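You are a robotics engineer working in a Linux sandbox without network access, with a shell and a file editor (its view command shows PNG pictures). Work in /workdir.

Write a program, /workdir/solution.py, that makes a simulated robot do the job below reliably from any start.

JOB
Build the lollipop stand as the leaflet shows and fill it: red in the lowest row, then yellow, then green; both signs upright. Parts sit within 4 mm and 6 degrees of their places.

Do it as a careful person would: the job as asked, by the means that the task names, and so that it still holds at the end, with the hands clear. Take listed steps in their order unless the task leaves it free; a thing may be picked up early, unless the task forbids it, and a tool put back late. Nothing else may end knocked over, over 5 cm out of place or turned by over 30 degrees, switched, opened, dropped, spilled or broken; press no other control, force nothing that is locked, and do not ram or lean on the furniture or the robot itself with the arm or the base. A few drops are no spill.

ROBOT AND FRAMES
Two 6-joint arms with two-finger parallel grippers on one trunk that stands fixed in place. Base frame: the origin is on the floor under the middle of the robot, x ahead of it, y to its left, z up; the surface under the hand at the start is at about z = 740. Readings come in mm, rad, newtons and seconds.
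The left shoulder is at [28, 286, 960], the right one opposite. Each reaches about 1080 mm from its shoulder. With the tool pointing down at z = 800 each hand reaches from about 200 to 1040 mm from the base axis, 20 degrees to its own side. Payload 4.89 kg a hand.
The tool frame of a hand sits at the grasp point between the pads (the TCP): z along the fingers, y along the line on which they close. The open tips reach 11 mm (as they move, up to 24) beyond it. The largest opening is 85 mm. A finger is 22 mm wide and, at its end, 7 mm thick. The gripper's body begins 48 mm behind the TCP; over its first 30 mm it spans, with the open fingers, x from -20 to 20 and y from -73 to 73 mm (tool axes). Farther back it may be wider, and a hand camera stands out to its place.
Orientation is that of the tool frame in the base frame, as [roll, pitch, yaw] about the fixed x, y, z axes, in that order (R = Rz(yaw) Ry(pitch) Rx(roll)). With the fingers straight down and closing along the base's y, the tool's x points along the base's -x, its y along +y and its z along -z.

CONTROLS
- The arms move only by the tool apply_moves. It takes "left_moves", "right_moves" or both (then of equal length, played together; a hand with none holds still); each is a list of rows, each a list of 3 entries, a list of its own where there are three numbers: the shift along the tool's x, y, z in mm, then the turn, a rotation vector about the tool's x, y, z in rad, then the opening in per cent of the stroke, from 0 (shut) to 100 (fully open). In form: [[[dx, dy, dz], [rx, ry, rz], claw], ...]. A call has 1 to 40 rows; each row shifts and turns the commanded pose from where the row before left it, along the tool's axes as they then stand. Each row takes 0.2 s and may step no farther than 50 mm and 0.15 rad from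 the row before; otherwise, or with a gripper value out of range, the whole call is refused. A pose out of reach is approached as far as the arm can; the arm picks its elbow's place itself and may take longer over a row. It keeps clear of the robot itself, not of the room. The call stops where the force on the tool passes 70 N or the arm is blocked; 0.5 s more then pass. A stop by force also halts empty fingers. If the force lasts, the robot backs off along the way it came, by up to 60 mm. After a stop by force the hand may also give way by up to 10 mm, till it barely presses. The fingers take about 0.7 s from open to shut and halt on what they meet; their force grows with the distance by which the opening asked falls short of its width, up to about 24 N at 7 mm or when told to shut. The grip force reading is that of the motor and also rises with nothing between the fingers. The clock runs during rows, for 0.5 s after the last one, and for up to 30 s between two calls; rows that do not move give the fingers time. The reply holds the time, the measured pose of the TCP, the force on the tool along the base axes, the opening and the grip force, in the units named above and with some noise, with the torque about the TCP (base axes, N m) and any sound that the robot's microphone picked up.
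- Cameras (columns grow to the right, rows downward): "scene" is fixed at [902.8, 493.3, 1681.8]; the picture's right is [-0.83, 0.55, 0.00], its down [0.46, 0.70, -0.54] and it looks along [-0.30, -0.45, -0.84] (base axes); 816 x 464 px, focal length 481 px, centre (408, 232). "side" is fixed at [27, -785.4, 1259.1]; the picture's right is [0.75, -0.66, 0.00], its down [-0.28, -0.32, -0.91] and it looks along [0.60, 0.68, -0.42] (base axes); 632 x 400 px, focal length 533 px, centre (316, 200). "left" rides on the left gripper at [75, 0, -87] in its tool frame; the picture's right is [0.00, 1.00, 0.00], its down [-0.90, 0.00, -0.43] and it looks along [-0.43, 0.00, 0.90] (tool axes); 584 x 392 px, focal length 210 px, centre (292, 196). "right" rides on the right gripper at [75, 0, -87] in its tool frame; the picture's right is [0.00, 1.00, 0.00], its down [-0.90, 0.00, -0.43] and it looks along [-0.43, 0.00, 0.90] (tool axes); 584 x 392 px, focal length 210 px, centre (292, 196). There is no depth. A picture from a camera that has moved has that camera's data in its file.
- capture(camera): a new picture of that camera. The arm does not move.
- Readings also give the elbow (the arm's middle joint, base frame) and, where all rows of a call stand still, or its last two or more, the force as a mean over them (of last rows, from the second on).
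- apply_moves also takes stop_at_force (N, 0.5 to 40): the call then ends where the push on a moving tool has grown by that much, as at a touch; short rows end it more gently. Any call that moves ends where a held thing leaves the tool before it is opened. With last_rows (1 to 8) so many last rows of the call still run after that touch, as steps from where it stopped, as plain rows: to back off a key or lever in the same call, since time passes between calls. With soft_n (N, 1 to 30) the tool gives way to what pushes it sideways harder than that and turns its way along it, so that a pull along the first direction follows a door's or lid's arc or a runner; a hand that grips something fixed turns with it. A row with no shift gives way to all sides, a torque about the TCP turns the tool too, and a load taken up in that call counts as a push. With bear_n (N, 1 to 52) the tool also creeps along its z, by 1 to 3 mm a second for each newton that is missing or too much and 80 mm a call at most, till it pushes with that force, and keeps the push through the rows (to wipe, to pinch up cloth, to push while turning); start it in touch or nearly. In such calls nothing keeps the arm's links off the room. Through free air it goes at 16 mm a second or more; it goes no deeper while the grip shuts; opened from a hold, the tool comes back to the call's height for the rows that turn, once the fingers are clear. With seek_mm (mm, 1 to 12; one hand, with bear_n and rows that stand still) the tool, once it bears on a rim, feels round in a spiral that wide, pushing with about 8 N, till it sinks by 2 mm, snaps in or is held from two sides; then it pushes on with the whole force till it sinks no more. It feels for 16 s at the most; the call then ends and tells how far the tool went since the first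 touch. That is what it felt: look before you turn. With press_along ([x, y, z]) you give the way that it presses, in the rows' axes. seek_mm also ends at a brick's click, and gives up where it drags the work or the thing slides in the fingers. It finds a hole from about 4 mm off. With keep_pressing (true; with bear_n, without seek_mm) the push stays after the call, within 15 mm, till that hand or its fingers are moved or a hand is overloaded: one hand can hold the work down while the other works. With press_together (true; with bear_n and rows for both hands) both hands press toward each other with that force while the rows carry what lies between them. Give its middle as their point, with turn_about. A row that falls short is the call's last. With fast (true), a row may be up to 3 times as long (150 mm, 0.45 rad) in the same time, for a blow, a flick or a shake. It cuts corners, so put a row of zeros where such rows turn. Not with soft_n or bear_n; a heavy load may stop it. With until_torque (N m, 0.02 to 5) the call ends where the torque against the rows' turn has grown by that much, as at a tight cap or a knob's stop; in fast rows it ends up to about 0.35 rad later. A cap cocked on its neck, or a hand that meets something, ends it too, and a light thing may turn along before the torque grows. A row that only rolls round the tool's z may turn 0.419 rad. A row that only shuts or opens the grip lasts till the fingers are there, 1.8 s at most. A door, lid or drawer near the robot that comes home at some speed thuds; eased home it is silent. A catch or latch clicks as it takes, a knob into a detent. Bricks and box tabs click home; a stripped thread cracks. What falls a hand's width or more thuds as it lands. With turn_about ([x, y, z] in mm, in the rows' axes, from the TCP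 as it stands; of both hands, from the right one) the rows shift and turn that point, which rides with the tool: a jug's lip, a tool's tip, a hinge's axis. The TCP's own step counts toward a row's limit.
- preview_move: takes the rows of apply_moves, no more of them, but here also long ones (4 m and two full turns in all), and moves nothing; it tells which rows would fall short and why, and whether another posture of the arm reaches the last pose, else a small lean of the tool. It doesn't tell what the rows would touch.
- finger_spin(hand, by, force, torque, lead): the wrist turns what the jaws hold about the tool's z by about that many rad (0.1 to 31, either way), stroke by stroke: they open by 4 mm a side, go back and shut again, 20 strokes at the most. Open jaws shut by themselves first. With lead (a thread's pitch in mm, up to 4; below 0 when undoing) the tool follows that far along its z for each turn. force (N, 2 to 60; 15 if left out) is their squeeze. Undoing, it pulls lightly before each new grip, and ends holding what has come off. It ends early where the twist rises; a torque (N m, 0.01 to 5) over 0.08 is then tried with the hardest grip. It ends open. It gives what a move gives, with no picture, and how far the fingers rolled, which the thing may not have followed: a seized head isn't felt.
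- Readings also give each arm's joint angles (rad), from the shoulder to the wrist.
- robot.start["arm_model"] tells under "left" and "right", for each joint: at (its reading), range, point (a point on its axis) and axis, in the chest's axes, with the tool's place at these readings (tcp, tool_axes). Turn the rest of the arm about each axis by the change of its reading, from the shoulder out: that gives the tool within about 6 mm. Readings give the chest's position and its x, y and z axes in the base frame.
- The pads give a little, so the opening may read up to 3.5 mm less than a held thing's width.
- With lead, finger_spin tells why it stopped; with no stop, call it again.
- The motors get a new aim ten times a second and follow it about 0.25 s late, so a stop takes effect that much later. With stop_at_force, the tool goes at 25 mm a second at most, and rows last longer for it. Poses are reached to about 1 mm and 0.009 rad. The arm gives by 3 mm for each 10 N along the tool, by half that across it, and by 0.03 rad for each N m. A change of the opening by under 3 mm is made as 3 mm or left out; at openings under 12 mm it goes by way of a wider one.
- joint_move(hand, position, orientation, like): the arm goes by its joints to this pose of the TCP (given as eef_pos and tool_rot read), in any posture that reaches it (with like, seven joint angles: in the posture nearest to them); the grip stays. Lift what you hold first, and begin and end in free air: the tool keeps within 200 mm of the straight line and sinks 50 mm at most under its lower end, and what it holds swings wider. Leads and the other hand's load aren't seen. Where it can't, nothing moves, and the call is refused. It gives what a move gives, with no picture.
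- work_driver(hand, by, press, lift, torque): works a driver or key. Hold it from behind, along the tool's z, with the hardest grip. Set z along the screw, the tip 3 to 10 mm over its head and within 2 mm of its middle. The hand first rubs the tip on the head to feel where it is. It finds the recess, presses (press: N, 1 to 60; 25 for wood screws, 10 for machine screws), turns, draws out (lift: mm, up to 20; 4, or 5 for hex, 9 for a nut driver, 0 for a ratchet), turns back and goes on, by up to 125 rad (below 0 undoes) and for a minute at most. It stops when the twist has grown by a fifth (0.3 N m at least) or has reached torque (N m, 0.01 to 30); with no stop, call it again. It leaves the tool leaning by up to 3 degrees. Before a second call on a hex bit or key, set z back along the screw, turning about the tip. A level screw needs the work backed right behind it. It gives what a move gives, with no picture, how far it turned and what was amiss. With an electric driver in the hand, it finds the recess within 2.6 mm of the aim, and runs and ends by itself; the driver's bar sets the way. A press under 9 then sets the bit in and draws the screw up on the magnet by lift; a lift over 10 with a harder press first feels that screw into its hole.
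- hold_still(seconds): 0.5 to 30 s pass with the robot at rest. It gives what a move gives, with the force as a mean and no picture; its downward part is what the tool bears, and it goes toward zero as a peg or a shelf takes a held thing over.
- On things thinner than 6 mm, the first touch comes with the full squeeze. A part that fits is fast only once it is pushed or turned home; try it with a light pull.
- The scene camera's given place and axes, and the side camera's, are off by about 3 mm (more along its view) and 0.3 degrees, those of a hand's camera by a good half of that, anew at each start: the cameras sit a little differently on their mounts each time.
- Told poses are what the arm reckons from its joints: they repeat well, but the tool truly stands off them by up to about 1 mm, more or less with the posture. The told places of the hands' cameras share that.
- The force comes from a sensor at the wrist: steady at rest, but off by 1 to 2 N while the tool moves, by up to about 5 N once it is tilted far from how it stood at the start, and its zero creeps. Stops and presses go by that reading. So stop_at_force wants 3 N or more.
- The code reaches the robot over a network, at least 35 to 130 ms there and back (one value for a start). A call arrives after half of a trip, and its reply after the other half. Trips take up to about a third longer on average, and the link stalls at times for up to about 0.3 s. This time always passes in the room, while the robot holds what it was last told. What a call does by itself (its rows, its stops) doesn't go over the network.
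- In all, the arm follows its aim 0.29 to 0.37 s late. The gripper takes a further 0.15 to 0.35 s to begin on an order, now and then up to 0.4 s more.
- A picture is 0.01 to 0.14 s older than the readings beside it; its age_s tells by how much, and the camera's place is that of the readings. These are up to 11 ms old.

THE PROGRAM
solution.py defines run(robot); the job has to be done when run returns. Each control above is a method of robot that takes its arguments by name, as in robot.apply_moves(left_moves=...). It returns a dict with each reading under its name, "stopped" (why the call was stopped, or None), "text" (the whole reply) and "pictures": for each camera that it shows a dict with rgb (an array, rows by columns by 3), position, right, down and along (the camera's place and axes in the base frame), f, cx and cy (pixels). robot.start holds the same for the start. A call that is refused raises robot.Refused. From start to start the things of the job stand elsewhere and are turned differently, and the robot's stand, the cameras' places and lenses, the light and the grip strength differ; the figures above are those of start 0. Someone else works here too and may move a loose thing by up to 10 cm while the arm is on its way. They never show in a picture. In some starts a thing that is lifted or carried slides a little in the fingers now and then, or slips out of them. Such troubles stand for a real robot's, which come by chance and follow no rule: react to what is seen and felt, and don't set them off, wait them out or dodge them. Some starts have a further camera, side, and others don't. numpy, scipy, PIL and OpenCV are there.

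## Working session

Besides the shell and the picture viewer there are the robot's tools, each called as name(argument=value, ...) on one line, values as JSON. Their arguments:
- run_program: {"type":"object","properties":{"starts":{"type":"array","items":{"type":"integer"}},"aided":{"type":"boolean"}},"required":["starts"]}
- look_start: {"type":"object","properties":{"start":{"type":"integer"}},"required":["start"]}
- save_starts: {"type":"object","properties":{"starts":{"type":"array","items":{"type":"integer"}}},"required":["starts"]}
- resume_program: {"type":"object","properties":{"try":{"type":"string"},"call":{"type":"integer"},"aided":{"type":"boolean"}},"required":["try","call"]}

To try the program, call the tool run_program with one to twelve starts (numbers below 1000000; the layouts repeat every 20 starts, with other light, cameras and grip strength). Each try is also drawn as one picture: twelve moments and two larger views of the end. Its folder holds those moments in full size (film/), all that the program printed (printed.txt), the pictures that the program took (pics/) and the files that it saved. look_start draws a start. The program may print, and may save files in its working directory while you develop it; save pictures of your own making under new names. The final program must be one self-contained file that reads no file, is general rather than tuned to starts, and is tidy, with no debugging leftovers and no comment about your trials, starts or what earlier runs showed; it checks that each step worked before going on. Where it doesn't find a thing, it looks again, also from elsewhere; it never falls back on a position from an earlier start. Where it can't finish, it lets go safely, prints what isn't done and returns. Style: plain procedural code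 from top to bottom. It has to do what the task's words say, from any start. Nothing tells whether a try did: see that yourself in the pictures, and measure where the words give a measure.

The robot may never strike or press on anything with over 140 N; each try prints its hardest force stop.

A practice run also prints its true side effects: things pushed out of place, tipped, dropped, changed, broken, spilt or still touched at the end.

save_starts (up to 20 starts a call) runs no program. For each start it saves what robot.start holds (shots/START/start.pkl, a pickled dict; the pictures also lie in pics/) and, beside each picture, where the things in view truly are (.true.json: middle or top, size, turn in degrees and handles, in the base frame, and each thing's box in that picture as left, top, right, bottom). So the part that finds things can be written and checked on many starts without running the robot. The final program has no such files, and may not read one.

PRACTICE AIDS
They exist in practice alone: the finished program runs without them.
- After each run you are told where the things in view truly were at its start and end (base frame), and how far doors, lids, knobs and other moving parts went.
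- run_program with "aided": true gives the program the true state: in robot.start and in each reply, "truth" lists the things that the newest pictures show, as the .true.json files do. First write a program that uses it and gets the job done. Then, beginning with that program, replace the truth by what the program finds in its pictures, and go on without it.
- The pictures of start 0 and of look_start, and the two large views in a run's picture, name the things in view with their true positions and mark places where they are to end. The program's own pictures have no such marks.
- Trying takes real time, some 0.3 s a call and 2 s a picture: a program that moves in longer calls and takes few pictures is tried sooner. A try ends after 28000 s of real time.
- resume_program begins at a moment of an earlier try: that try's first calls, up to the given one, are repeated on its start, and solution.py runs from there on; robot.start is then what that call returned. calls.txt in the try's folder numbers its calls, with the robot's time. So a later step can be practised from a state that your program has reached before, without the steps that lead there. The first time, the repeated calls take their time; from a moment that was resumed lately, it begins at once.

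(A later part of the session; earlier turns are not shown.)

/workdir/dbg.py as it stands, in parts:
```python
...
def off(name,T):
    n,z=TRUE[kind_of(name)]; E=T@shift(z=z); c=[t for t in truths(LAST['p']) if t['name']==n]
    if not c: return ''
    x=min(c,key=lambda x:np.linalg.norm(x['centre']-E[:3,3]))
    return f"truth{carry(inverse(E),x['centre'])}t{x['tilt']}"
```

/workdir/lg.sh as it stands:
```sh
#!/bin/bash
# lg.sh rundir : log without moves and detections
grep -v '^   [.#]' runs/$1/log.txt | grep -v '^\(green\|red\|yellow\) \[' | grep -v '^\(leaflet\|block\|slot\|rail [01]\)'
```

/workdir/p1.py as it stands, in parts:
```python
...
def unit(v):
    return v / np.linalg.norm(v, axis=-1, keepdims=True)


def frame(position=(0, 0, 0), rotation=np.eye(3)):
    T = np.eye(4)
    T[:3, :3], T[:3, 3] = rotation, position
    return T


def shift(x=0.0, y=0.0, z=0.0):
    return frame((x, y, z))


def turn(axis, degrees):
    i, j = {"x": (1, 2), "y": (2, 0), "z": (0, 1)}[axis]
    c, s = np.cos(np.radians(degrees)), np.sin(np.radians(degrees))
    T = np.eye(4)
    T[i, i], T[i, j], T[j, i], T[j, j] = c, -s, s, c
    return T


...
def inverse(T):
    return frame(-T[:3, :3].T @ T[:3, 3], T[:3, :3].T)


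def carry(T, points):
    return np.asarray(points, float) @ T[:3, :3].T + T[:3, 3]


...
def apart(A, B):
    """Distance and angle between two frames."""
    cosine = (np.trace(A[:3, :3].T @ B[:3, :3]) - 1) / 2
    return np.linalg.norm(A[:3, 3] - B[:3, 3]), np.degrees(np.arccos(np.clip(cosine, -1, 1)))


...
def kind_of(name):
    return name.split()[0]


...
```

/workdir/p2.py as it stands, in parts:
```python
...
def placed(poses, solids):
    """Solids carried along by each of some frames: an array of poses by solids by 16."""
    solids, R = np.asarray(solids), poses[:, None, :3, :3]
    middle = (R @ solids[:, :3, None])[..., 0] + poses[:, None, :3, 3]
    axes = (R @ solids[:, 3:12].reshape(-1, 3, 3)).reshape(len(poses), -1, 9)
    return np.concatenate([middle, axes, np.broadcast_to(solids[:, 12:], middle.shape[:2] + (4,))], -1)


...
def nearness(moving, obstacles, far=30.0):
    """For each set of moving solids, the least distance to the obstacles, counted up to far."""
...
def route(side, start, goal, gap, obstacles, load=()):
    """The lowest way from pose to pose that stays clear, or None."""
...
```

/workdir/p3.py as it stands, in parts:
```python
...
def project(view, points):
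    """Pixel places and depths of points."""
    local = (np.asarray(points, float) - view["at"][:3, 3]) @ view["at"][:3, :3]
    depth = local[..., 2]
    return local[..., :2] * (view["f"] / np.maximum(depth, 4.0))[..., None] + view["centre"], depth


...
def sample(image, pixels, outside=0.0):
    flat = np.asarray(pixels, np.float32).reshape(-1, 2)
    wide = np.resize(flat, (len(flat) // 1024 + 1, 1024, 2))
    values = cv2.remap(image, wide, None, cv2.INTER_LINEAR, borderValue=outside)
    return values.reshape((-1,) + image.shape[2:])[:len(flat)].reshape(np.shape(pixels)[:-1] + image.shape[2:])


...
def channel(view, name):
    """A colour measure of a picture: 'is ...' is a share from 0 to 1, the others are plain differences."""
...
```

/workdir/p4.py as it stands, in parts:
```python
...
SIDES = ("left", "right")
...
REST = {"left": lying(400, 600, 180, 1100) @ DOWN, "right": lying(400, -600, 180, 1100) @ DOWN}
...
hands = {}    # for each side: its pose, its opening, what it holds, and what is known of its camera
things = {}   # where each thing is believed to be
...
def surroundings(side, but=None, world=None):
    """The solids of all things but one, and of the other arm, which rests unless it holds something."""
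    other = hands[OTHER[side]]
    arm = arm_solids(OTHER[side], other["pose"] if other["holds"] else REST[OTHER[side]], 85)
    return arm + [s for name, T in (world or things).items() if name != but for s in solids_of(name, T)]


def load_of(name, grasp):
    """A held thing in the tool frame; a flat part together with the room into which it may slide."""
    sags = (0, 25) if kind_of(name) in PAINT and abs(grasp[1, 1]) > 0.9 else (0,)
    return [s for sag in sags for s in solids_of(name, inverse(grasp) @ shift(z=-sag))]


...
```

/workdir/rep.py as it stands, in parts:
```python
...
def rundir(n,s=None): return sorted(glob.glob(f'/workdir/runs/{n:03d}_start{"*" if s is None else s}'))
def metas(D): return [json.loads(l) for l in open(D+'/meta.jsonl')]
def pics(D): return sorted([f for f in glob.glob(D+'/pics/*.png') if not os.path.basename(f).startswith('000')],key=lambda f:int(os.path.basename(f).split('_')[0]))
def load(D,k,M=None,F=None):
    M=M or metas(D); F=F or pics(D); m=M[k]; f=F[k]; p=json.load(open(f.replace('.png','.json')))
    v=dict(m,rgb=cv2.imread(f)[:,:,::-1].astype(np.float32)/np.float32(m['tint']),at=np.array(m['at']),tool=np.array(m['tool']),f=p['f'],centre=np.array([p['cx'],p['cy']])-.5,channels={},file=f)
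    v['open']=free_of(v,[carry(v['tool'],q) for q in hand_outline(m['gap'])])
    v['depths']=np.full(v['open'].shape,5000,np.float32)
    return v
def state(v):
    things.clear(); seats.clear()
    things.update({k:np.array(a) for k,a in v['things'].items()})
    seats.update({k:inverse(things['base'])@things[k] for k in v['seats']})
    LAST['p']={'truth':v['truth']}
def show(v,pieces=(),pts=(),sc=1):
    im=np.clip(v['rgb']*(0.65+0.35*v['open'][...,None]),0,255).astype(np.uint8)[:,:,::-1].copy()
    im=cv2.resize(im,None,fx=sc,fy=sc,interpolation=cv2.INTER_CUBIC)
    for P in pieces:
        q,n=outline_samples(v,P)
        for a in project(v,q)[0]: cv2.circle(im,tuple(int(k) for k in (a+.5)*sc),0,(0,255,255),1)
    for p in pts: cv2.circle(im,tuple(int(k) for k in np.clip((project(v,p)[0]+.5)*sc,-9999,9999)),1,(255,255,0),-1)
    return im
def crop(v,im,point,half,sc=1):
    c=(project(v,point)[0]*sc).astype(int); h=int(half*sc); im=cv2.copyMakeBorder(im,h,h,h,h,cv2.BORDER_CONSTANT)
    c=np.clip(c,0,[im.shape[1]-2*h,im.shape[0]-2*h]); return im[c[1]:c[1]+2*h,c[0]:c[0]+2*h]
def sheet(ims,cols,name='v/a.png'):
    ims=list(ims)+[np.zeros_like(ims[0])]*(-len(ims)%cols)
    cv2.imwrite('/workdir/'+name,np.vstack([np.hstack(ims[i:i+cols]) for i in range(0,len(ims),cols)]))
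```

View /workdir/runs/024_start7/film.png

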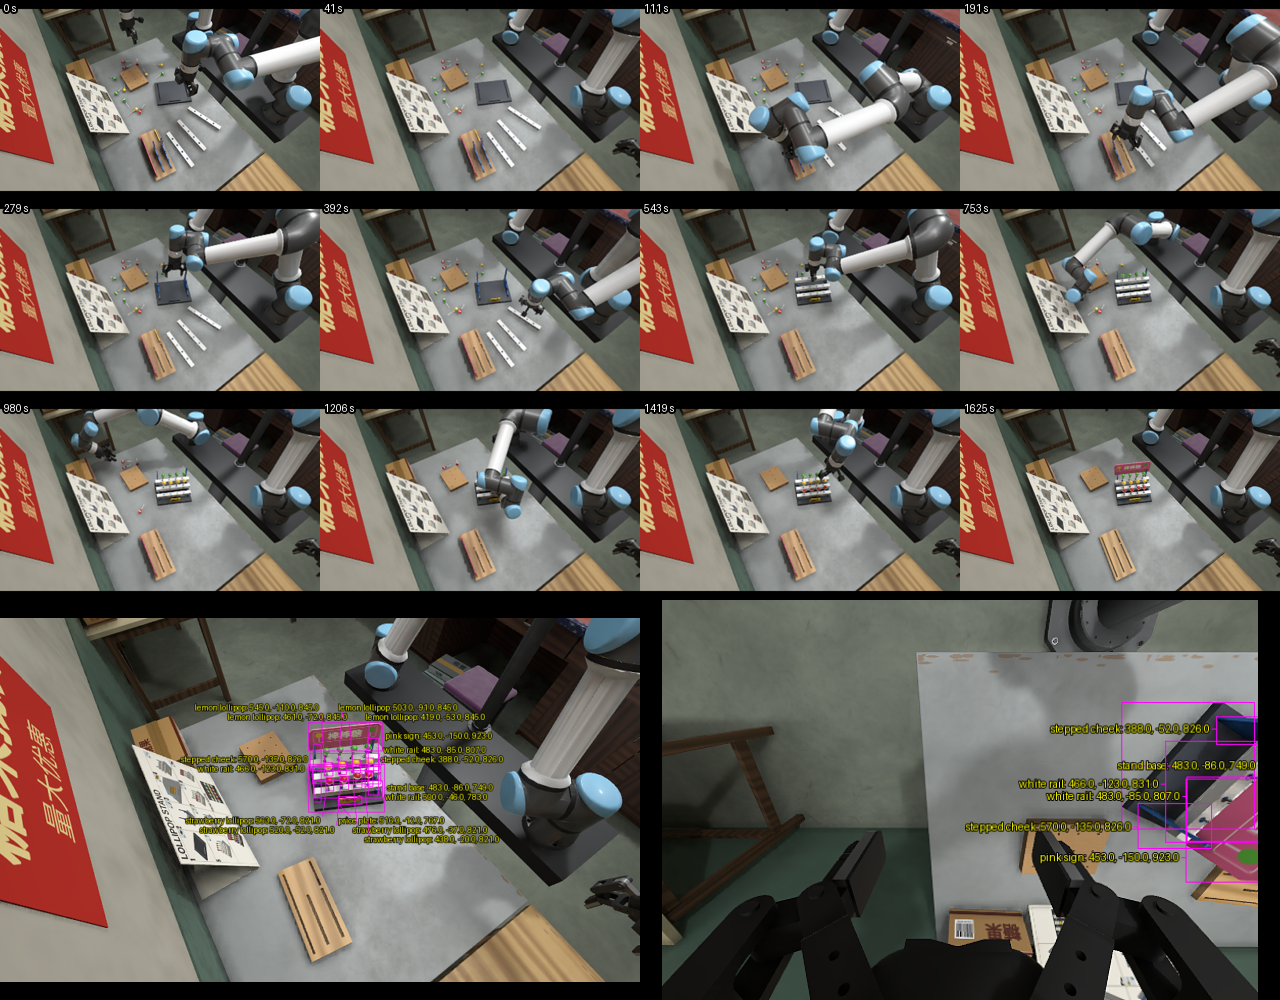

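```bash
cd /workdir && for s in 7; do echo "#### $s"; ./lg.sh 024_start$s | sed -n '/===== green lollipop 1/,/===== the sign/p' | grep -v '^\(hole\|site\)' | cut -c1-150; done
```

```text
#### 7
===== green lollipop 1
way right green 2 6.9 [ 12.8   0.  -10.1   0.  -41.    0. ] 40 [ 811.4 -213.5  752.5]
pre 0.97 0.89 [ 0.1 -0.9  0.7 -1.1 -0.8  0. ] 
held 0.95 0.9 [0 0] [0.1 0.7 0.4 0.1 0.  0. ] 
rings 5 [-1.2 -0.2  0.   0.   0.  -0. ] 
left 0 0 14.1
left 2.2 0 14.1
left 2.2 180 13.9
left 2.2 90 14.1
left 2.2 270 14.0
held 0.95 0.9 [-8  0] [-0.1  0.  -0.7 -7.7 -0.2  0. ] 
rings 5 [-0.1 -0.1  0.   0.   0.  -0. ] 
left 0 0 -0.3
stands 0.87 0.22 [ 0.6 -4.1  0.7 -0.   0.  -0. ] 
===== green lollipop 2
way right green 1 5.7 [ 15.4   0.   -5.1   0.  -61.    0. ] 40 [ 788.7 -422.8  752.5]
pre 0.97 0.87 [-0.2  0.1 -1.9  0.2 -2.7  0. ] 
held 0.91 0.89 [-2 -2] [-0.1  0.8  0.9 -0.3  3.1 -0. ] 
rings 1 [ 0.5 -0.   0.   0.   0.   0. ] 
left 0 0 13.3
left 2.2 0 0.3
stands 0.85 0.43 [ 0.  -2.3  0.3  0.   0.   0. ] 
===== green lollipop 3
way right green 3 4.2 [ 15.4   0.   -5.1   0.  -61.    0. ] 40 [ 835.6 -294.1  752.5]
pre 0.97 0.87 [-0.   1.9 -0.3  0.4 -1.9 -0. ] 
held 0.94 0.88 [0 0] [-0.1  0.7  0.7 -0.1  2.1 -0. ] 
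rings 1 [-0.9 -0.2  0.   0.   0.   0.1] 
left 0 0 0.9
stands 0.84 0.18 [ 0.  -3.1  0.3  0.  -0.  -0. ] 
===== green lollipop 4
way right green 4 7.0 [ 15.9  -0.   -2.2  13.  -81.5 -15. ] 40 [ 448.4 -269.8  752.5]
pre 0.96 0.91 [-0.  -0.8 -0.2 -0.  -3.9  0. ] 
way right green 4 6.9 [ 12.8   0.  -10.1   0.  -41.    0. ] 40 [ 420.  -266.1  752.5]
pre 0.97 0.89 [ 0.3 -1.   1.8  0.7  1.2  0. ] 
held 0.95 0.94 [0 0] [ 0.1  0.7  0.7 -0.2  0.  -0. ] 
rings 5 [ 0.2  0.8  0.   0.   0.  -0. ] 
left 0 0 -0.4
stands 0.92 0.25 [ 0.4 -3.6  0.8 -0.  -0.   0. ] 
===== yellow lollipop 1
way right yellow 3 2.8 [ 12.8   0.  -10.1   0.  -41.    0. ] 33 [ 772.7 -287.8  752.5]
pre 0.96 0.63 [-0.2  1.7 -1.6  0.9 -0.8  0. ] truth[0.3 0.  2.1]t81
held 0.94 0.91 [0 0] [ 0.2  0.9  1.2  0.7  2.2 -0. ] truth[-0.7 -0.2  0.5]t81
rings 8 [ 0.8 -0.7  0.   0.   0.   0.1] truth[-2.  -0.8  0.5]t1
left 0 0 0.3
stands 0.84 0.22 [ 0.5 -3.4  1.4  0.   0.  -0. ] truth[-0.2  1.7 -0.2]t5
===== yellow lollipop 2
way right yellow 1 5.5 [  20.7    0.    34.7 -116.9   -0.   136.9] 20 [ 770.8 -101.   752.5]
pre 0.95 0.87 [-0.1 -1.2 -1.2 -0.3 -0.9  0. ] truth[-0.4  0.2  0.8]t81
way right yellow 1 6.9 [ 12.8   0.  -10.1   0.  -41.    0. ] 40 [ 740.  -186.1  752.5]
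pre 0.96 0.91 [ 0.  -0.7  0.3  0.   1.5  0. ] truth[-0.9 -0.6  0.8]t81
held 0.94 0.92 [0 0] [ 0.   0.6  0.2  0.  -0.2 -0. ] truth[-0.6 -0.3  0.4]t81
rings 7 [0.4 0.  0.  0.  0.  0.1] truth[-1.5 -1.2  1.1]t2
left 0 0 0.0
stands 0.9 0.23 [ 0.7 -4.4  1.6  0.   0.  -0. ] truth[-0.1  1.9 -0.3]t5
===== yellow lollipop 3
way right yellow 2 5.5 [ 20.7   0.   34.7   0.  -81.    0. ] 20 [ 564.1 -327.2  752.5]
pre 0.94 0.87 [-0.3  0.5 -2.8  0.4 -6.   0. ] truth[ 2.5 -0.2  2.3]t81
way right yellow 2 6.5 [ 14.3   0.   -7.7   0.  -51.    0. ] 40 [ 500.  -346.1  752.5]
pre 0.97 0.88 [0.4 0.5 2.4 0.1 1.2 0. ] truth[-0.7  0.1  1.1]t81
held 0.94 0.87 [0 0] [ 0.   0.8  0.6  0.1 -0.5  0. ] truth[-0.2 -0.2  1.9]t81
rings 6 [-0.2  0.1  0.   0.   0.   0. ] truth[-0.5 -5.8 -0.6]t9
left 0 0 13.6
left 2.2 0 13.6
left 2.2 180 13.5
left 2.2 90 13.6
left 2.2 270 13.2
held 0.94 0.89 [8 0] [-0.  -0.  -0.6  8.9  0.3  0. ] truth[0.5 0.4 1.4]t81
rings 6 [-0.4 -0.1  0.   0.   0.   0. ] truth[-0.6 -1.3  1.2]t2
left 0 0 0.6
stands 0.83 0.18 [ 0.3 -1.4  1.3  0.  -0.   0. ] truth[ 0.6  0.8 -0. ]t4
===== yellow lollipop 4
way right yellow 4 7.0 [  15.9    0.    -2.   100.5  -30.1 -114.3] 40 [ 408.4 -346.6  752.5]
pre 0.96 0.86 [ 0.  -0.9  0.2  0.3  0.3  0. ] truth[-0.9  0.1  0.1]t81
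way right yellow 4 6.5 [ 14.3   0.   -7.7   0.  -51.    0. ] 40 [ 460.  -346.1  752.5]
pre 0.97 0.89 [-0.2 -0.5 -1.1 -0.5  0.4 -0. ] truth[-0.3 -0.2  0.8]t81
held 0.95 0.94 [0 0] [ 0.   0.6  0.5 -0.2  0.2  0. ] truth[0.3 0.4 1.2]t81
rings 5 [ 0.1  0.4  0.   0.   0.  -0. ] truth[-1.5 -1.4  0.8]t1
left 0 0 0.8
stands 0.82 0.23 [ 0.2 -4.1  0.8 -0.  -0.  -0. ] truth[0.1 1.3 0.5]t5
===== red lollipop 1
way right red 3 6.9 [ 12.8   0.  -10.1   0.  -41.    0. ] 40 [ 660.2 -550.8  752.5]
pre 0.96 0.91 [ 0.   2.3  0.3  1.7 -1.4 -0. ] truth[-0.7  0.1  1.9]t81
held 0.95 0.94 [-2  0] [ 0.1  0.8  0.3 -0.2 -0.   0. ] truth[-0.7 -0.6  1.1]t81
rings 4 [ 0.7 -0.3  0.   0.   0.   0. ] truth[-1.4 -1.7  0.7]t2
left 0 0 13.3
left 2.2 0 0.8
stands 0.89 0.32 [ 0.8 -2.3  1.8  0.  -0.   0. ] truth[ 1.2  0.2 -1.1]t4
===== red lollipop 2
way right red 1 6.5 [ 14.3   0.   -7.7   0.  -51.    0. ] 40 [ 569.  -467.1  752.5]
pre 0.97 0.92 [-0.2  0.7 -2.   0.6 -1.   0. ] truth[-0.6  0.2  0.9]t81
held 0.94 0.88 [0 0] [ 0.   0.8  0.7 -0.3  0.2 -0. ] truth[-0.1  0.3  1.1]t81
rings 3 [-0.8 -1.3  0.   0.   0.  -0.4] truth[-1.5 -4.2 -0.3]t6
left 0 0 14.4
left 2.2 0 14.3
left 2.2 180 14.3
left 2.2 90 14.4
left 2.2 270 14.1
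held 0.95 0.87 [12  0] [-0.  -0.1 -1.1 11.7 -0.4 -0. ] truth[0.2 0.2 0.9]t80
rings 3 [ 0.1  0.1  0.   0.   0.  -0.1] truth[-0.8 -2.6  1. ]t4
left 0 0 16.1
left 2.2 0 15.8
left 2.2 180 15.7
left 2.2 90 15.6
left 2.2 270 15.8
left 4.2 0 15.7
left 4.2 60 13.7
left 4.2 120 15.9
left 4.2 180 15.7
left 4.2 240 15.9
left 4.2 300 15.9
!!!!! red lollipop 2 there is no clear way
base 6 0.84 [0.9 1.7 0.  0.  0.  0.2] truth[ 0.  -0.9  0. ]t0
rack 0.73 [812. 216. 740.   0.   0.  -9.]
way right red 2 5.9 [ 15.4   0.   -5.1   0.  -61.    0. ] 40 [761.5 -69.8 752.5]
pre 0.97 0.89 [-0.1  1.  -0.5 -0.2 -0.8 -0. ] truth[ 0.1 -0.2  1.2]t81
held 0.94 0.89 [0 0] [-0.1  0.7  0.7  0.4  1.  -0. ] truth[0.6 0.  1.2]t81
rings 2 [-1.   0.3  0.   0.   0.   0.1] truth[-0.7 -2.9 -0.5]t4
left 0 0 14.5
left 2.2 0 14.5
left 2.2 180 14.4
left 2.2 90 14.4
left 2.2 270 14.6
held 0.94 0.9 [4 0] [ 0.1  0.  -0.6  4.4 -0.1 -0. ] truth[ 0.7 -0.2  1.1]t81
rings 3 [-0.1 -0.4  0.   0.   0.  -0. ] truth[-0.7 -1.   0.8]t1
left 0 0 -0.5
stands 0.91 0.28 [-0.  -1.1 -0.3  0.   0.  -0. ] truth[-0.8  0.5  1.1]t2
===== red lollipop 3
way right red 3 5.9 [ 15.4   0.   -5.1   0.  -61.    0. ] 40 [ 682.2 -486.   752.5]
pre 0.97 0.9 [-0.   1.8 -0.2  0.  -0.8 -0. ] truth[ 0.1 -0.2  1.8]t81
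held 0.94 0.92 [-2  0] [-0.1  0.7  0.5 -0.7  1.2 -0. ] truth[-0.2 -0.3  1.2]t81
rings 2 [-0.5  0.   0.   0.   0.  -0. ] truth[-0.4 -1.   0.8]t1
left 0 0 1.0
stands 0.88 0.23 [ 0.1 -2.5  0.6 -0.  -0.  -0. ] truth[-0.7  0.7  0.2]t5
===== red lollipop 4
way right red 1 5.8 [ 15.4   0.   -5.1   0.  -61.    0. ] 40 [ 570.1 -466.5  752.5]
pre 0.97 0.89 [-0.2  0.5 -1.8  0.2 -1.6 -0. ] truth[-0.3 -0.3  1.5]t81
held 0.95 0.88 [0 0] [-0.1  0.7  0.8  0.  -0.2  0. ] truth[0.4 0.2 2.1]t81
rings 1 [ 0.1  0.1  0.   0.   0.  -0. ] truth[ 0.3 -1.6  1.4]t0
left 0 0 13.3
left 2.2 0 14.2
left 2.2 180 -0.5
stands 0.91 0.21 [ 0.  -0.7  0.   0.   0.   0. ] truth[-0.5 -0.   0.9]t3
===== the check of the rows
===== green lollipop 1
===== green lollipop 2
===== green lollipop 3
===== green lollipop 4
===== yellow lollipop 1
===== yellow lollipop 2
===== yellow lollipop 3
===== yellow lollipop 4
===== red lollipop 1
!!!!! red lollipop 1 no grasp is free
base 6 0.82 [2.5 1.6 0.  0.  0.  0.2] truth[-0.1 -0.7  0. ]t0
rack 0.73 [812. 216. 740.   0.   0.  -9.]
doubt red [431.8 -19.4 850.9] [431.9 -19.6 851.5] [0.04, -0.09, -1.0] 0.97 0.4
way right red 1 3.3 [-12.3   3.3 -10.1  58.1  -7.6 155.3] 40 [431.9 -19.6 851.5]
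pre 0.92 0.39 [-0.4  0.2 -0.   2.  -3.6  0. ] truth[-1.2  0.6  1.6]t5
held 0.91 0.34 [-2 -8] [-0.4 -0.7  0.8 -1.3 -4.5  0.1] truth[ 1.1 -0.1  1.5]t5
rings 0 [0. 0. 0. 0. 0. 0.] truth[-1.2  1.2  1.7]t4
base 1 0.9 [1.7 0.4 0.  0.  0.  0.3] truth[0.8 0.4 0. ]t0
left 0 0 16.5
left 2.2 0 13.9
left 2.2 180 16.5
left 2.2 90 16.4
left 2.2 270 16.4
held 0.9 0.31 [-2 -6] [-0.4 -0.8  0.9 -1.  -4.3  0.1] truth[ 1.2 -0.2  0.8]t5
rings 0 [0. 0. 0. 0. 0. 0.] truth[-1.2  0.3  1.8]t4
base 1 0.89 [-0.3 -0.4  0.   0.   0.  -0. ] truth[1.  0.8 0. ]t0
left 0 0 16.4
left 2.2 0 -0.1
stands 0.81 0.38 [ 1.3 -0.5 -2.9  0.  -0.  -0. ] truth[2.3 0.4 3.6]t4
===== red lollipop 2
===== red lollipop 3
===== red lollipop 4
===== the check of the rows
===== the sign
===== green lollipop 1
===== green lollipop 2
===== green lollipop 3
===== green lollipop 4
===== yellow lollipop 1
===== yellow lollipop 2
===== yellow lollipop 3
===== yellow lollipop 4
===== red lollipop 1
===== red lollipop 2
===== red lollipop 3
===== red lollipop 4
===== the check of the rows
```

```bash
cd /workdir && cat > t8.py <<'EOF'
exec(open('rep.py').read())
for s in SIDES: hands[s]={"opening":85.,"holds":None,"engaged":False,"width":0,"pose":REST[s],"gap":85}
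for D in rundir(24):
    M=metas(D); print(D)
    for a,b in zip(M,M[1:]):
        if a['who'].startswith('see_held_lolli') and b['who'].startswith('see_holes') and kind_of(a['holds'])!='green':
            state(b); side=a['side']; A,B=np.array(a['tool']),np.array(b['tool']); name=a['holds']
            G=inverse(things[name])@B
            B2=shift(z=17)@B
            obs=table_top+surroundings(side,name)
            way=route(side,A,B2,25,obs,load_of(name,G))
            if way is None: print('none'); continue
            W=np.array(way)
            room=nearness(placed(W,load_of(name,G)),obs,99)
            print(name,off(name,things[name]),len(way),'ytilt',np.degrees(np.arcsin(W[:,2,1])).round()[[W[:,2,1].argmin(),W[:,2,1].argmax()]],'swing',round(apart(A,B)[1]),'room',room.min().round(),'zmax',W[:,2,3].max().round())
EOF
python t8.py
```

```text
/workdir/runs/024_start10
yellow 3 truth[-0.6  3.9  0.6]t6 28 ytilt [-0. 40.] swing 175 room 16 zmax 929.0
yellow 3 truth[-0.1  0.9  1.6]t1 28 ytilt [ 0. 40.] swing 175 room 17 zmax 930.0
yellow 2 truth[-0.3  0.6  1.4]t1 20 ytilt [-0. 27.] swing 144 room 17 zmax 928.0
yellow 1 truth[-0.1  0.5  1.4]t2 16 ytilt [-1. 12.] swing 101 room 17 zmax 929.0
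yellow 4 truth[-0.3 -1.7 -0. ]t6 16 ytilt [-0. 12.] swing 100 room 18 zmax 929.0
yellow 4 truth[-0.1 -0.4  1.5]t3 15 ytilt [-0. 19.] swing 95 room 18 zmax 926.0
red 2 truth[-1.2  1.   1.4]t2 12 ytilt [-5.  1.] swing 88 room 22 zmax 907.0
red 1 truth[-0.4  0.1  1. ]t1 12 ytilt [-5.  0.] swing 87 room 19 zmax 902.0
red 4 truth[-0.7  1.1  1. ]t1 39 ytilt [ 0. 32.] swing 102 room 15 zmax 905.0
red 3 truth[-0.4  0.2  0.9]t1 16 ytilt [-0.  5.] swing 85 room 23 zmax 920.0
/workdir/runs/024_start4
yellow 4 truth[-1.5  2.7  0.9]t5 14 ytilt [-13.  -0.] swing 101 room 18 zmax 930.0
yellow 4 truth[-0.7 -0.5  1.2]t2 14 ytilt [-15.  -4.] swing 99 room 19 zmax 930.0
yellow 2 truth[-0.5 -0.6  1.5]t1 33 ytilt [-0. 39.] swing 175 room 20 zmax 1040.0
yellow 1 truth[-0.  -0.1  1.3]t2 30 ytilt [-0. 30.] swing 151 room 20 zmax 1040.0
yellow 3 truth[-0.2  0.6  1.5]t2 30 ytilt [-0. 30.] swing 150 room 21 zmax 1040.0
red 4 truth[-0.7 -0.2  1.5]t2 27 ytilt [-42.  -0.] swing 177 room 21 zmax 908.0
red 2 truth[-0.5  3.4  0.1]t7 23 ytilt [ 0. 19.] swing 120 room 22 zmax 980.0
red 2 truth[ 0.1 -0.4  1.3]t2 23 ytilt [-6. 16.] swing 124 room 23 zmax 980.0
red 1 truth[ 0.  -0.1  1.7]t1 20 ytilt [-0. 12.] swing 99 room 21 zmax 980.0
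red 3 truth[-1.2  0.   1. ]t2 20 ytilt [-0. 13.] swing 105 room 22 zmax 980.0
/workdir/runs/024_start7
yellow 3 truth[-2.  -0.8  0.5]t1 28 ytilt [-40.   1.] swing 179 room 21 zmax 930.0
yellow 1 truth[-1.5 -1.2  1.1]t2 14 ytilt [0. 5.] swing 86 room 15 zmax 931.0
yellow 2 truth[-0.5 -5.8 -0.6]t9 38 ytilt [-37.   0.] swing 154 room 22 zmax 1044.0
yellow 2 truth[-0.6 -1.3  1.2]t2 39 ytilt [-38.   9.] swing 149 room 21 zmax 1044.0
yellow 4 truth[-1.5 -1.4  0.8]t1 43 ytilt [-32.   0.] swing 126 room 21 zmax 1054.0
red 3 truth[-1.4 -1.7  0.7]t2 27 ytilt [-20.   0.] swing 123 room 22 zmax 1040.0
red 1 truth[-1.5 -4.2 -0.3]t6 36 ytilt [-39.   0.] swing 180 room 22 zmax 1040.0
none
red 2 truth[-0.7 -2.9 -0.5]t4 24 ytilt [-32.   1.] swing 158 room 18 zmax 902.0
red 2 truth[-0.7 -1.   0.8]t1 24 ytilt [-30.   5.] swing 160 room 18 zmax 902.0
red 3 truth[-0.4 -1.   0.8]t1 28 ytilt [-43.   0.] swing 138 room 17 zmax 980.0
red 1 truth[ 0.3 -1.6  1.4]t0 32 ytilt [-43.   0.] swing 172 room 17 zmax 982.0
red 1 truth[-1.2  1.2  1.7]t4 3 ytilt [-0.  3.] swing 17 room 15 zmax 906.0
red 1 truth[-1.2  0.3  1.8]t4 3 ytilt [0. 3.] swing 18 room 17 zmax 906.0
/workdir/runs/024_start9
yellow 2 truth[-0.5  0.2  1. ]t1 19 ytilt [-26.   0.] swing 141 room 19 zmax 924.0
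yellow 3 truth[-1.6 -0.2  1.4]t1 14 ytilt [-12.  -0.] swing 99 room 18 zmax 923.0
yellow 1 truth[-0.4  0.7  1.1]t2 14 ytilt [ 1. 14.] swing 105 room 18 zmax 929.0
yellow 4 truth[-1.2  0.7  1.3]t2 23 ytilt [-0. 20.] swing 122 room 23 zmax 980.0
red 4 truth[-0.8  0.3  1.5]t1 22 ytilt [-33.  -1.] swing 158 room 18 zmax 902.0
red 1 truth[-0.9  0.1  1.6]t1 23 ytilt [-20.  -0.] swing 122 room 20 zmax 980.0
red 2 truth[-0.6 -0.5  1.8]t1 23 ytilt [-20.   0.] swing 123 room 21 zmax 980.0
red 3 truth[-1.1  0.8  1.9]t2 33 ytilt [-40.   0.] swing 165 room 21 zmax 1006.0
```

```bash
cd /workdir && grep -n '^def \|^# ---' p3.py | tr '\n' ' ' | cut -c1-2500; echo; sed -n '/^def find_balls/,$p' p3.py; sed -n '/^def channel/,/^def /p' p3.py
```

```text
2:# ---------------------------------------------------------------- pictures 4:def ramp(value, low, high): 8:def project(view, points): 15:def ray(view, pixel): 19:def sample(image, pixels, outside=0.0): 26:def free_of(view, pieces, grow=2): 36:def without(view, pieces, grow=2): 40:def behind(view, pieces): 52:def sighted(view, points): 58:def shown(views, name, points): 68:def table_tint(views): 77:def channel(view, name): 109:# ---------------------------------------------------------------- coarse search over the table 114:def plan_map(views, name, z, area, cell): 120:def search(views, probes, yaws, area=WORK_AREA, cell=3.0, count=1, spacing=40.0): 156:def rim_probes(name, half_x, half_y, z, cap, depth=6): 166:def base_probes(): 173:def leaflet_probes(): 180:def rail_probes(): 190:def rack_probes(names): 202:# ---------------------------------------------------------------- fitting outlines and dots 204:def outline_samples(view, pieces): 227:def find_edges(image, mask, pixels, normals, reach): 244:def fit_outline(sights, T, spread, reaches=(8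, 4, 2.5), camera=np.zeros(6)): 280:def find_dot(view, name, spot, radius, reach): 302:def fit_dots(views, dots, T, name, radius, spread, reach=7.0): 322:# ---------------------------------------------------------------- finding a part that lies anyhow 327:def scattered(frames, kind, shifts, turns, chance): 335:def lowest(kind, frames): 339:def likely_frames(views, kind, chance, count=15000): 359:def cover_scores(views, kind, frames, count): 373:def bar_scores(views, frames): 385:def hunt(views, kind, guesses): 403:def print_upward(views, kind, T): 414:# ---------------------------------------------------------------- finding lollipops 416:def find_balls(views, colour, area, heights, cell=2.5): 432:def stick_scores(views, colour, centre, directions): 444:def drawn_lollipop(view, pixels, T, blur): 463:def fit_lollipop(views, colour, T, spread, tip_height=None): 503:def fit_across_sight(view, colour, T, turning): 510:def spot_lollipop(views, colour, centre): 

def find_balls(views, colour, area, heights, cell=2.5):
    """What may be balls of a colour at some heights above the table, as (score, middle)."""
    distance = np.hypot(*np.mgrid[-9:10, -9:10]) * cell
    inside, around = distance < 11, (distance > 16) & (distance < 22)
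    scores = []
    for z in heights:
        share = plan_map(views, "is " + colour, TABLE + z, area, cell)[0]
        scores.append(cv2.filter2D(share, -1, inside / inside.sum() - 0.8 * around / around.sum()) - 0.001 * z)
    best, level, found = np.max(scores, 0), np.argmax(scores, 0), []
    while best.max() > 0.2 and len(found) < 12:
        i, j = np.unravel_index(np.argmax(best), best.shape)
        found.append((best[i, j], np.array([area[0] + i * cell, area[2] + j * cell, TABLE + heights[level[i, j]]])))
        cv2.circle(best, (int(j), int(i)), int(21 / cell), 0, -1)
    return found


def stick_scores(views, colour, centre, directions):
    """How much the pictures look like a wrapper and a stick leaving a ball in each direction."""
    points = centre + directions[:, None] * np.array([17, 21, 30, 36, 42, 48, 54, 60, 66, 69, 77, 81])[:, None]
    total, count = 0, 0.01
    for view in views:
        pixels, seen = sighted(view, points)
        white = np.minimum(sample(channel(view, "thin"), pixels) / 50, 1)
        value = np.hstack([sample(channel(view, "is " + colour), pixels[:, :2]), white[:, 2:10], -0.5 * white[:, 10:]])
        total, count = total + seen * value, count + seen
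    return (total / count).sum(1) / 10


def drawn_lollipop(view, pixels, T, blur):
    """How much of each pixel the coloured wrapper and the stick of a lollipop cover."""
    camera = inverse(T) @ view["at"]
    eye, rays = camera[:3, 3], unit(np.c_[(pixels - view["centre"]) / view["f"], np.ones(len(pixels))] @ camera[:3, :3].T)
    softness = blur * np.linalg.norm(eye) / view["f"]

    def inside(margin):
        return 0.5 + 0.5 * np.tanh(margin / softness)

    misses = [np.linalg.norm(np.cross(rays, eye - UP * z), axis=1) for z, _ in WRAPPER]
    wrapper = inside(np.max([radius - miss for miss, (_, radius) in zip(misses, WRAPPER)], axis=0))
    hit = eye[2] - rays[:, 2] * (rays @ eye + np.sqrt(np.maximum(BALL ** 2 - misses[0] ** 2, 0)))
    band = (inside(2.2 - hit) - inside(-2.2 - hit)) * inside(BALL + 1 - misses[0])
    nearest = eye - rays * (rays[:, :2] @ eye[:2] / (rays[:, :2] ** 2).sum(1))[:, None]
    aside = np.linalg.norm(nearest[:, :2], axis=1)
    stick = (inside(STICK_RADIUS - aside) - inside(-STICK_RADIUS - aside)) * inside(STICK - nearest[:, 2]) * inside(nearest[:, 2] - 25)
    return wrapper * (1 - band), stick


def fit_lollipop(views, colour, T, spread, tip_height=None):
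    """Moves a lollipop until its drawing is like the pictures; returns it and the likeness of wrapper and stick."""
    spread, x, likeness = np.array([*spread, 0.0]), np.zeros(6), [0.0, 0.0]

    def moved(x):
        return shift(*(x * spread)[:3]) @ T @ nudge([0, 0, 0, *(x * spread)[3:]])

    def compared(x):
        for view, pixels, part, seen in patches:
            drawn = drawn_lollipop(view, pixels, moved(x), blur)[part]
            gain = max(drawn @ seen / (drawn @ drawn + 1e-6), 0.5)
            yield part, drawn, seen / gain

    def misses(x):
        resting = [] if tip_height is None else [0.5 * (carry(moved(x), UP * STICK)[2] - tip_height)]
        return np.concatenate([drawn - seen for _, drawn, seen in compared(x)] + [0.3 * x, resting])

    for blur, margin in ((1.6, 5.0), (1.1, 3.0)):
        patches = []
        for view in views:
            for part, name, scale, piece in ((0, "is " + colour, 1, box(-13, 13, -13, 13, -13, 22)), (1, "thin", 60, box(-2, 2, -2, 2, 30, STICK + 2))):
                corners, depth = project(view, carry(moved(x), piece + np.sign(piece - piece.mean(0)) * margin))
                if depth.min() > 30:
                    area = np.zeros(view["open"].shape, np.uint8)
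                    cv2.fillConvexPoly(area, cv2.convexHull(np.round(corners).astype(np.int32)), 1)
                    rows, columns = np.nonzero(area * view["open"] * (view["depths"] > depth.mean() - 15))
                    pixels = np.c_[columns, rows].astype(float)
                    if len(rows) > 40 and drawn_lollipop(view, pixels, moved(x), blur)[part].sum() > 15:
                        patches.append((view, pixels, part, channel(view, name)[rows, columns] / scale))
        if not any(patch[2] == 0 for patch in patches):
            return T, 0.0, 0.0
        x = least_squares(misses, x, loss="soft_l1", f_scale=0.3, max_nfev=12).x
    for part in (0, 1):
        pairs = [np.stack([drawn, seen]) for p, drawn, seen in compared(x) if p == part]
        if pairs:
            spreads = np.cov(np.hstack(pairs))
            likeness[part] = float(spreads[0, 1] / np.sqrt(spreads[0, 0] * spreads[1, 1] + 1e-12))
    return moved(x), *likeness


def fit_across_sight(view, colour, T, turning):
    """Fits a lollipop to one picture while keeping its distance from the camera."""
    sight = pointing(T[:3, 3], T[:3, 3] - view["at"][:3, 3])
    fitted, *likeness = fit_lollipop([dict(view, at=inverse(sight) @ view["at"])], colour, inverse(sight) @ T, (3, 3, 0, turning, turning))
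    return sight @ fitted, *likeness


def spot_lollipop(views, colour, centre):
    """The frame of the lollipop whose ball is near a point, with the likeness of its wrapper and stick."""
    T = shift(*centre)
    for spread in ([4, 4, 6, 10, 10], [2, 2, 3, 5, 5]):
        tip_heights = max(T[2, 3] - TABLE, BALL) + STICK * DIRECTIONS[:, 2]
        directions, tip_heights = DIRECTIONS[tip_heights > -2], tip_heights[tip_heights > -2]
        scores = stick_scores(views, colour, T[:3, 3], directions) + 0.08 * (np.abs(tip_heights - STICK_RADIUS) < 2)
        T, *likeness = fit_lollipop(views, colour, pointing(T[:3, 3], directions[np.argmax(scores)]), spread)
    if T[2, 3] < TABLE + BALL + 4 and carry(T, UP * STICK)[2] < TABLE + 7:
        return fit_lollipop(views, colour, pointing([*T[:2, 3], TABLE + BALL], T[:3, 2]), [2, 2, 0, 3, 3], TABLE + STICK_RADIUS)
    return T, *likeness
def channel(view, name):
    """A colour measure of a picture: 'is ...' is a share from 0 to 1, the others are plain differences."""
    if name not in view["channels"]:
        r, g, b = cv2.split(view["rgb"])
        top = np.maximum(np.maximum(r, g), b) + 20
        measures = {
            "red": lambda: r - np.maximum(g, b),
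            "yellow": lambda: np.minimum(r, g) - b - 0.5 * np.maximum(r - g, 0),
            "green": lambda: g - np.maximum(r, b),
            "blue": lambda: b - r,
            "pink": lambda: np.minimum(r, b) - g + 0.3 * (r - g),
            "wood": lambda: r - b,
            "light": lambda: (r + g + b) / 3,
            "dark": lambda: -(r + g + b) / 3,
            "white": lambda: np.minimum(np.minimum(r, g), b),
            "thin": lambda: cv2.morphologyEx(channel(view, "white"), cv2.MORPH_TOPHAT, np.ones((9, 9), np.uint8)),
            "shade": lambda: -np.log((r + g + b) / 3 + 10),
            "is red": lambda: ramp(channel(view, "red") / top, 0.2, 0.55),
            "is yellow": lambda: ramp(channel(view, "yellow") / top, 0.12, 0.42),
            "is green": lambda: ramp(channel(view, "green") / top, 0.05, 0.35),
            "is blue": lambda: ramp(channel(view, "blue") / top, 0.25, 0.45),
            "is pink": lambda: ramp((np.minimum(r, b) - g) / top, 0.05, 0.14),
            "is wood": lambda: ramp(channel(view, "wood") / top, 0.15, 0.3) * ramp((g - b) / top, 0.04, 0.12) * ramp((r - g) / top, 0.02, 0.08),
            "cheek": lambda: channel(view, "is blue"),
            "plate": lambda: cv2.morphologyEx(channel(view, "is yellow"), cv2.MORPH_CLOSE, np.ones((7, 7), np.uint8)),
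            "sign": lambda: cv2.morphologyEx(channel(view, "is pink"), cv2.MORPH_CLOSE, np.ones((15, 15), np.uint8)),
            "is ring": lambda: ramp(channel(view, "blue") / top, 0.0, 0.3),
        }
        view["channels"][name] = measures[name]().astype(np.float32)
    return view["channels"][name]


# ---------------------------------------------------------------- coarse search over the table

WORK_AREA = (220, 1100, -760, 640)


def plan_map(views, name, z, area, cell):
```

```bash
cd /workdir && cat > t8.py <<'EOF'
exec(open('rep.py').read())
ims=[]
for D in rundir(24,7)+rundir(24,4):
    M=metas(D); F=pics(D); ks=[k for k,b in enumerate(M) if b['who'].startswith('see_holes')]
    for k in ks[::2][:8]:
        v=load(D,k,M,F); state(v); T=things[v['holds']]
        ims.append(crop(v,show(v,sc=2,pts=[carry(T,(0,0,71))]),carry(T,(0,0,40)),75,2))
sheet(ims,4)
EOF
python t8.py
```

```text
(no output)
```

View /workdir/v/a.png

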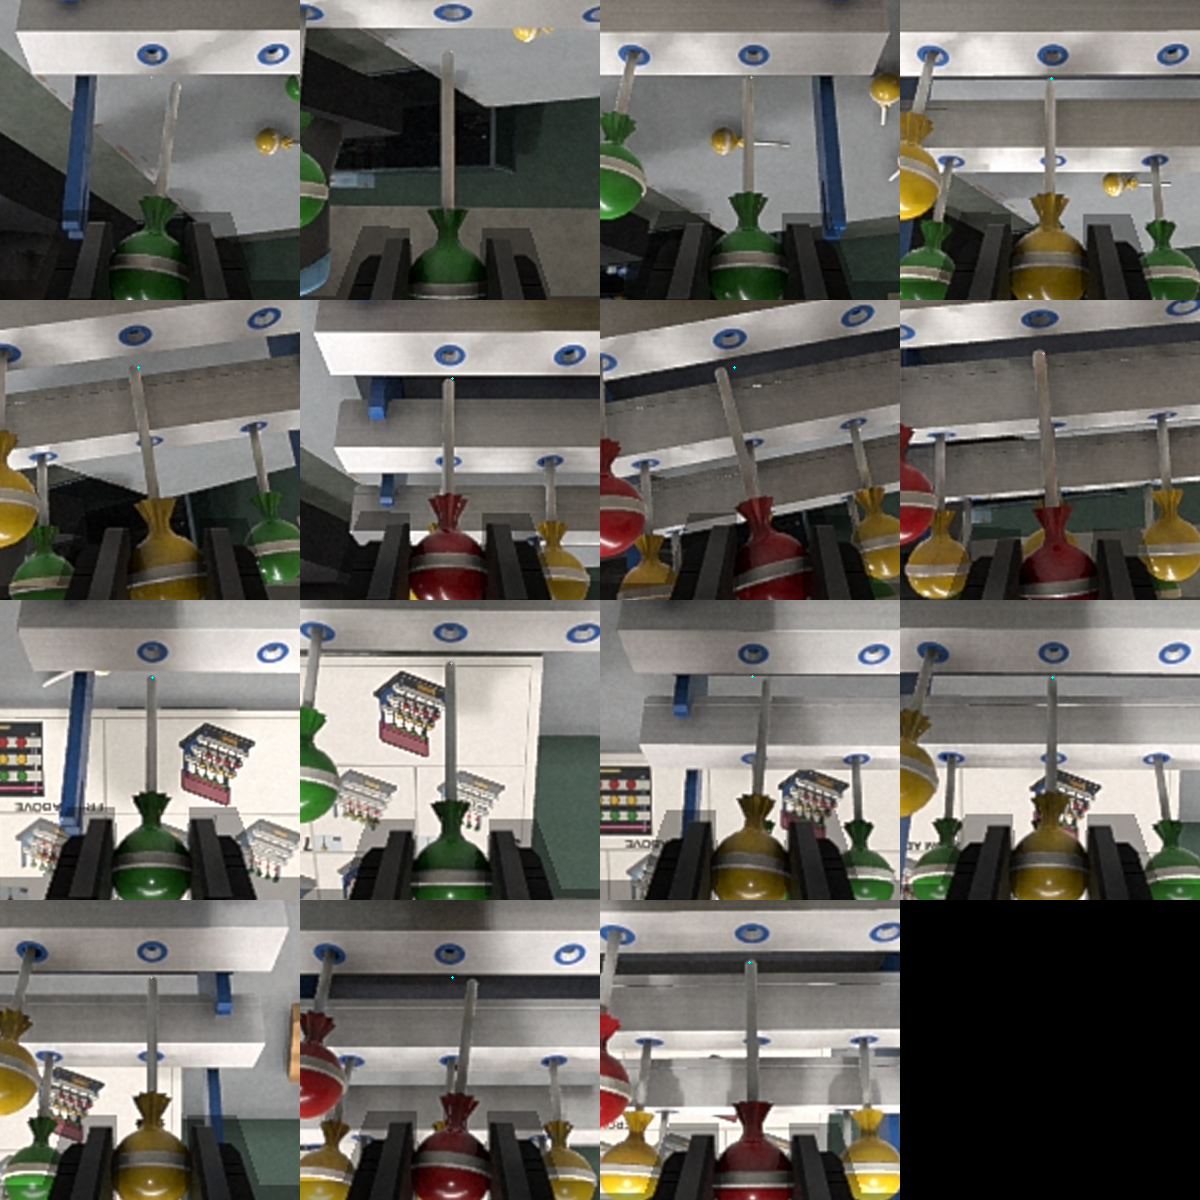

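```bash
cd /workdir && grep '^hole red lollipop 1' runs/024_start7/log.txt; cat runs/024*/log.txt | grep '^hole' | awk '{print $5}' | sort -n | head -20 | tr '\n' ' '; cat > t8.py <<'EOF'
exec(open('rep.py').read())
def swung(view, T):
    z = T[:3, 2]
    y = unit(np.cross(z, view["at"][:3, 3] - T[:3, 3]))
    sight = frame(T[:3, 3], np.array([np.cross(y, z), y, z]).T)
    A=[(a,s) for a in np.arange(-20, 20.1, 0.5) for s in (-0.5, 0, 0.5)]
    frames = [sight @ shift(y=s) @ turn("x", a) for a,s in A]
    points = [[(0, y, z) for y in (-2.8, -1.2, 1.2, 2.8)] for z in range(29, 70)]
    shades = sample(channel(view, "shade"), project(view, np.array([carry(F, points) for F in frames]))[0])
    sc=np.minimum(np.abs(shades[..., [0, 3]] - shades[..., [1, 2]]), 0.25).mean((1, 2))
    k=np.argmax(sc); far=np.abs(np.array(A)[:,0]-A[k][0])>4
    return frames[k] @ inverse(sight) @ T, A[k], sc[k], sc[far].max()
for D in rundir(24)+rundir(23):
    M=metas(D); F=pics(D); ks=[k for k,b in enumerate(M) if b['who'].startswith('see_holes')]
    out=[]
    for k in ks:
        v=load(D,k,M,F); state(v); n=v['holds']; T=things[n]
        T2,a,s,s2=swung(v,T)
        o=off(n,T2)
        out.append(f"{a[0]:.1f},{a[1]} {s:.2f}/{s2:.2f} {o[5:]}")
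    print(D); print(' | '.join(out))
EOF
python t8.py
```

```text
hole red lollipop 1 0.97 -0.08 [ 4.1 -2.5 -0.9  0.   0.   0. ] truth[-3.2  1.2  1.5]t4
hole red lollipop 1 0.94 -0.09 [-6.7 -4.6 -1.4  0.   0.   0. ] truth[1.1 2.3 2.1]t5
hole red lollipop 1 0.94 -0.1 [-6.9 -4.5 -1.3  0.   0.   0. ] truth[1.4 2.2 2. ]t5
hole red lollipop 1 0.9 -0.05 [-3.6  3.8 -0.1  0.   0.   0. ] truth[ 0.6 -1.9  0.8]t4
hole red lollipop 1 0.9 -0.05 [-2.9  2.7 -0.1  0.   0.   0. ] truth[ 0.4 -2.   0.8]t4
-0.03 -0.03 -0.03 -0.02 -0.01 -0.0 0.0 0.0 0.0 0.0 0.0 0.0 0.0 0.0 0.0 0.0 0.0 0.0 0.0 0.0 /workdir/runs/024_start10
-1.5,0 0.25/0.15  | -1.5,0.5 0.23/0.16  | 0.0,0.5 0.24/0.14  | -1.5,0 0.22/0.12  | -6.0,0.5 0.22/0.12 [-0.6  0.2  0.8]t6 | 0.0,0.5 0.22/0.11 [-0.   0.4  1.6]t1 | -0.5,-0.5 0.23/0.12 [-0.3  0.8  1.4]t1 | 0.5,0.5 0.22/0.13 [-0.1  0.3  1.4]t2 | 5.5,0.5 0.20/0.12 [-0.3  0.6  0.1]t6 | 2.5,0.5 0.23/0.11 [-0.1  0.4  1.5]t3 | -1.5,0.5 0.21/0.11 [-1.2 -0.3  1.4]t2 | 0.5,0.5 0.20/0.12 [-0.4 -0.2  1.1]t1 | -0.5,0.5 0.21/0.11 [-0.7  0.4  1.1]t1 | -1.0,-0.5 0.23/0.12 [-0.4  0.2  0.9]t1
/workdir/runs/024_start4
0.0,-0.5 0.22/0.13  | -0.5,-0.5 0.15/0.10  | 0.0,-0.5 0.25/0.17  | 0.5,0.5 0.25/0.11  | -4.5,0 0.18/0.09 [-1.5  0.3  1. ]t5 | 0.0,0.5 0.18/0.10 [-0.7 -1.   1.2]t2 | -0.5,-0.5 0.19/0.10 [-0.5 -0.4  1.5]t1 | 0.0,0.5 0.18/0.09 [-0.  -0.6  1.3]t2 | -1.0,-0.5 0.16/0.07 [-0.2  0.6  1.5]t2 | 0.0,-0.5 0.22/0.11 [-0.7  0.3  1.5]t2 | -6.0,0.5 0.20/0.11 [-0.5 -0.1  0.2]t7 | 0.5,0.5 0.22/0.12 [ 0.1 -0.7  1.3]t2 | -1.0,-0.5 0.18/0.09 [ 0.  -0.2  1.7]t1 | 1.0,0.5 0.20/0.10 [-1.2  0.   1. ]t2
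/workdir/runs/024_start7
-8.0,-0.5 0.15/0.07  | -0.5,-0.5 0.12/0.09  | 1.5,0 0.22/0.14  | 1.0,-0.5 0.25/0.13  | 1.0,-0.5 0.14/0.09  | 0.0,-0.5 0.18/0.09 [-2.  -0.3  0.5]t1 | -0.5,-0.5 0.16/0.11 [-1.5 -0.9  1.1]t2 | 10.0,-0.5 0.18/0.13 [-0.4 -0.3 -0.2]t9 | 1.5,-0.5 0.21/0.11 [-0.6 -0.   1.2]t2 | 1.0,-0.5 0.17/0.10 [-1.5 -0.4  0.8]t1 | 1.0,0 0.19/0.11 [-1.4 -1.2  0.7]t2 | 6.5,-0.5 0.17/0.11 [-1.5 -0.4 -0.1]t6 | 5.0,0.5 0.19/0.13 [-0.8 -0.4  1.1]t4 | 5.0,-0.5 0.14/0.10 [-0.7  0.1 -0.4]t4 | 0.5,-0.5 0.14/0.07 [-0.7 -0.2  0.8]t1 | 0.5,-0.5 0.14/0.07 [-0.4 -0.2  0.8]t1 | 1.0,0 0.18/0.11 [ 0.3 -1.1  1.4]t0 | -0.5,0 0.22/0.15 [-1.1  1.5  1.7]t4 | -1.0,-0.5 0.22/0.14 [-1.2  0.3  1.9]t4
/workdir/runs/024_start9
-1.0,-0.5 0.22/0.14  | 0.5,-0.5 0.25/0.16  | 1.0,0 0.25/0.16  | 0.0,-0.5 0.25/0.13  | 1.0,0.5 0.16/0.10 [-0.5  0.2  1. ]t1 | 1.0,0.5 0.16/0.09 [-1.6 -0.2  1.4]t1 | 0.0,0.5 0.16/0.10 [-0.4  0.2  1.1]t2 | 0.5,0.5 0.18/0.09 [-1.1  0.4  1.3]t2 | 0.5,0.5 0.18/0.10 [-0.8  0.1  1.5]t1 | 0.0,-0.5 0.20/0.09 [-0.9  0.6  1.6]t1 | 0.0,-0.5 0.21/0.10 [-0.6  0.   1.8]t1 | -1.5,-0.5 0.20/0.13 [-1.1  0.5  1.9]t2
/workdir/runs/023_start1

/workdir/runs/023_start4

/workdir/runs/023_start5

/workdir/runs/023_start6

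/workdir/runs/023_start7

/workdir/runs/023_start8
```

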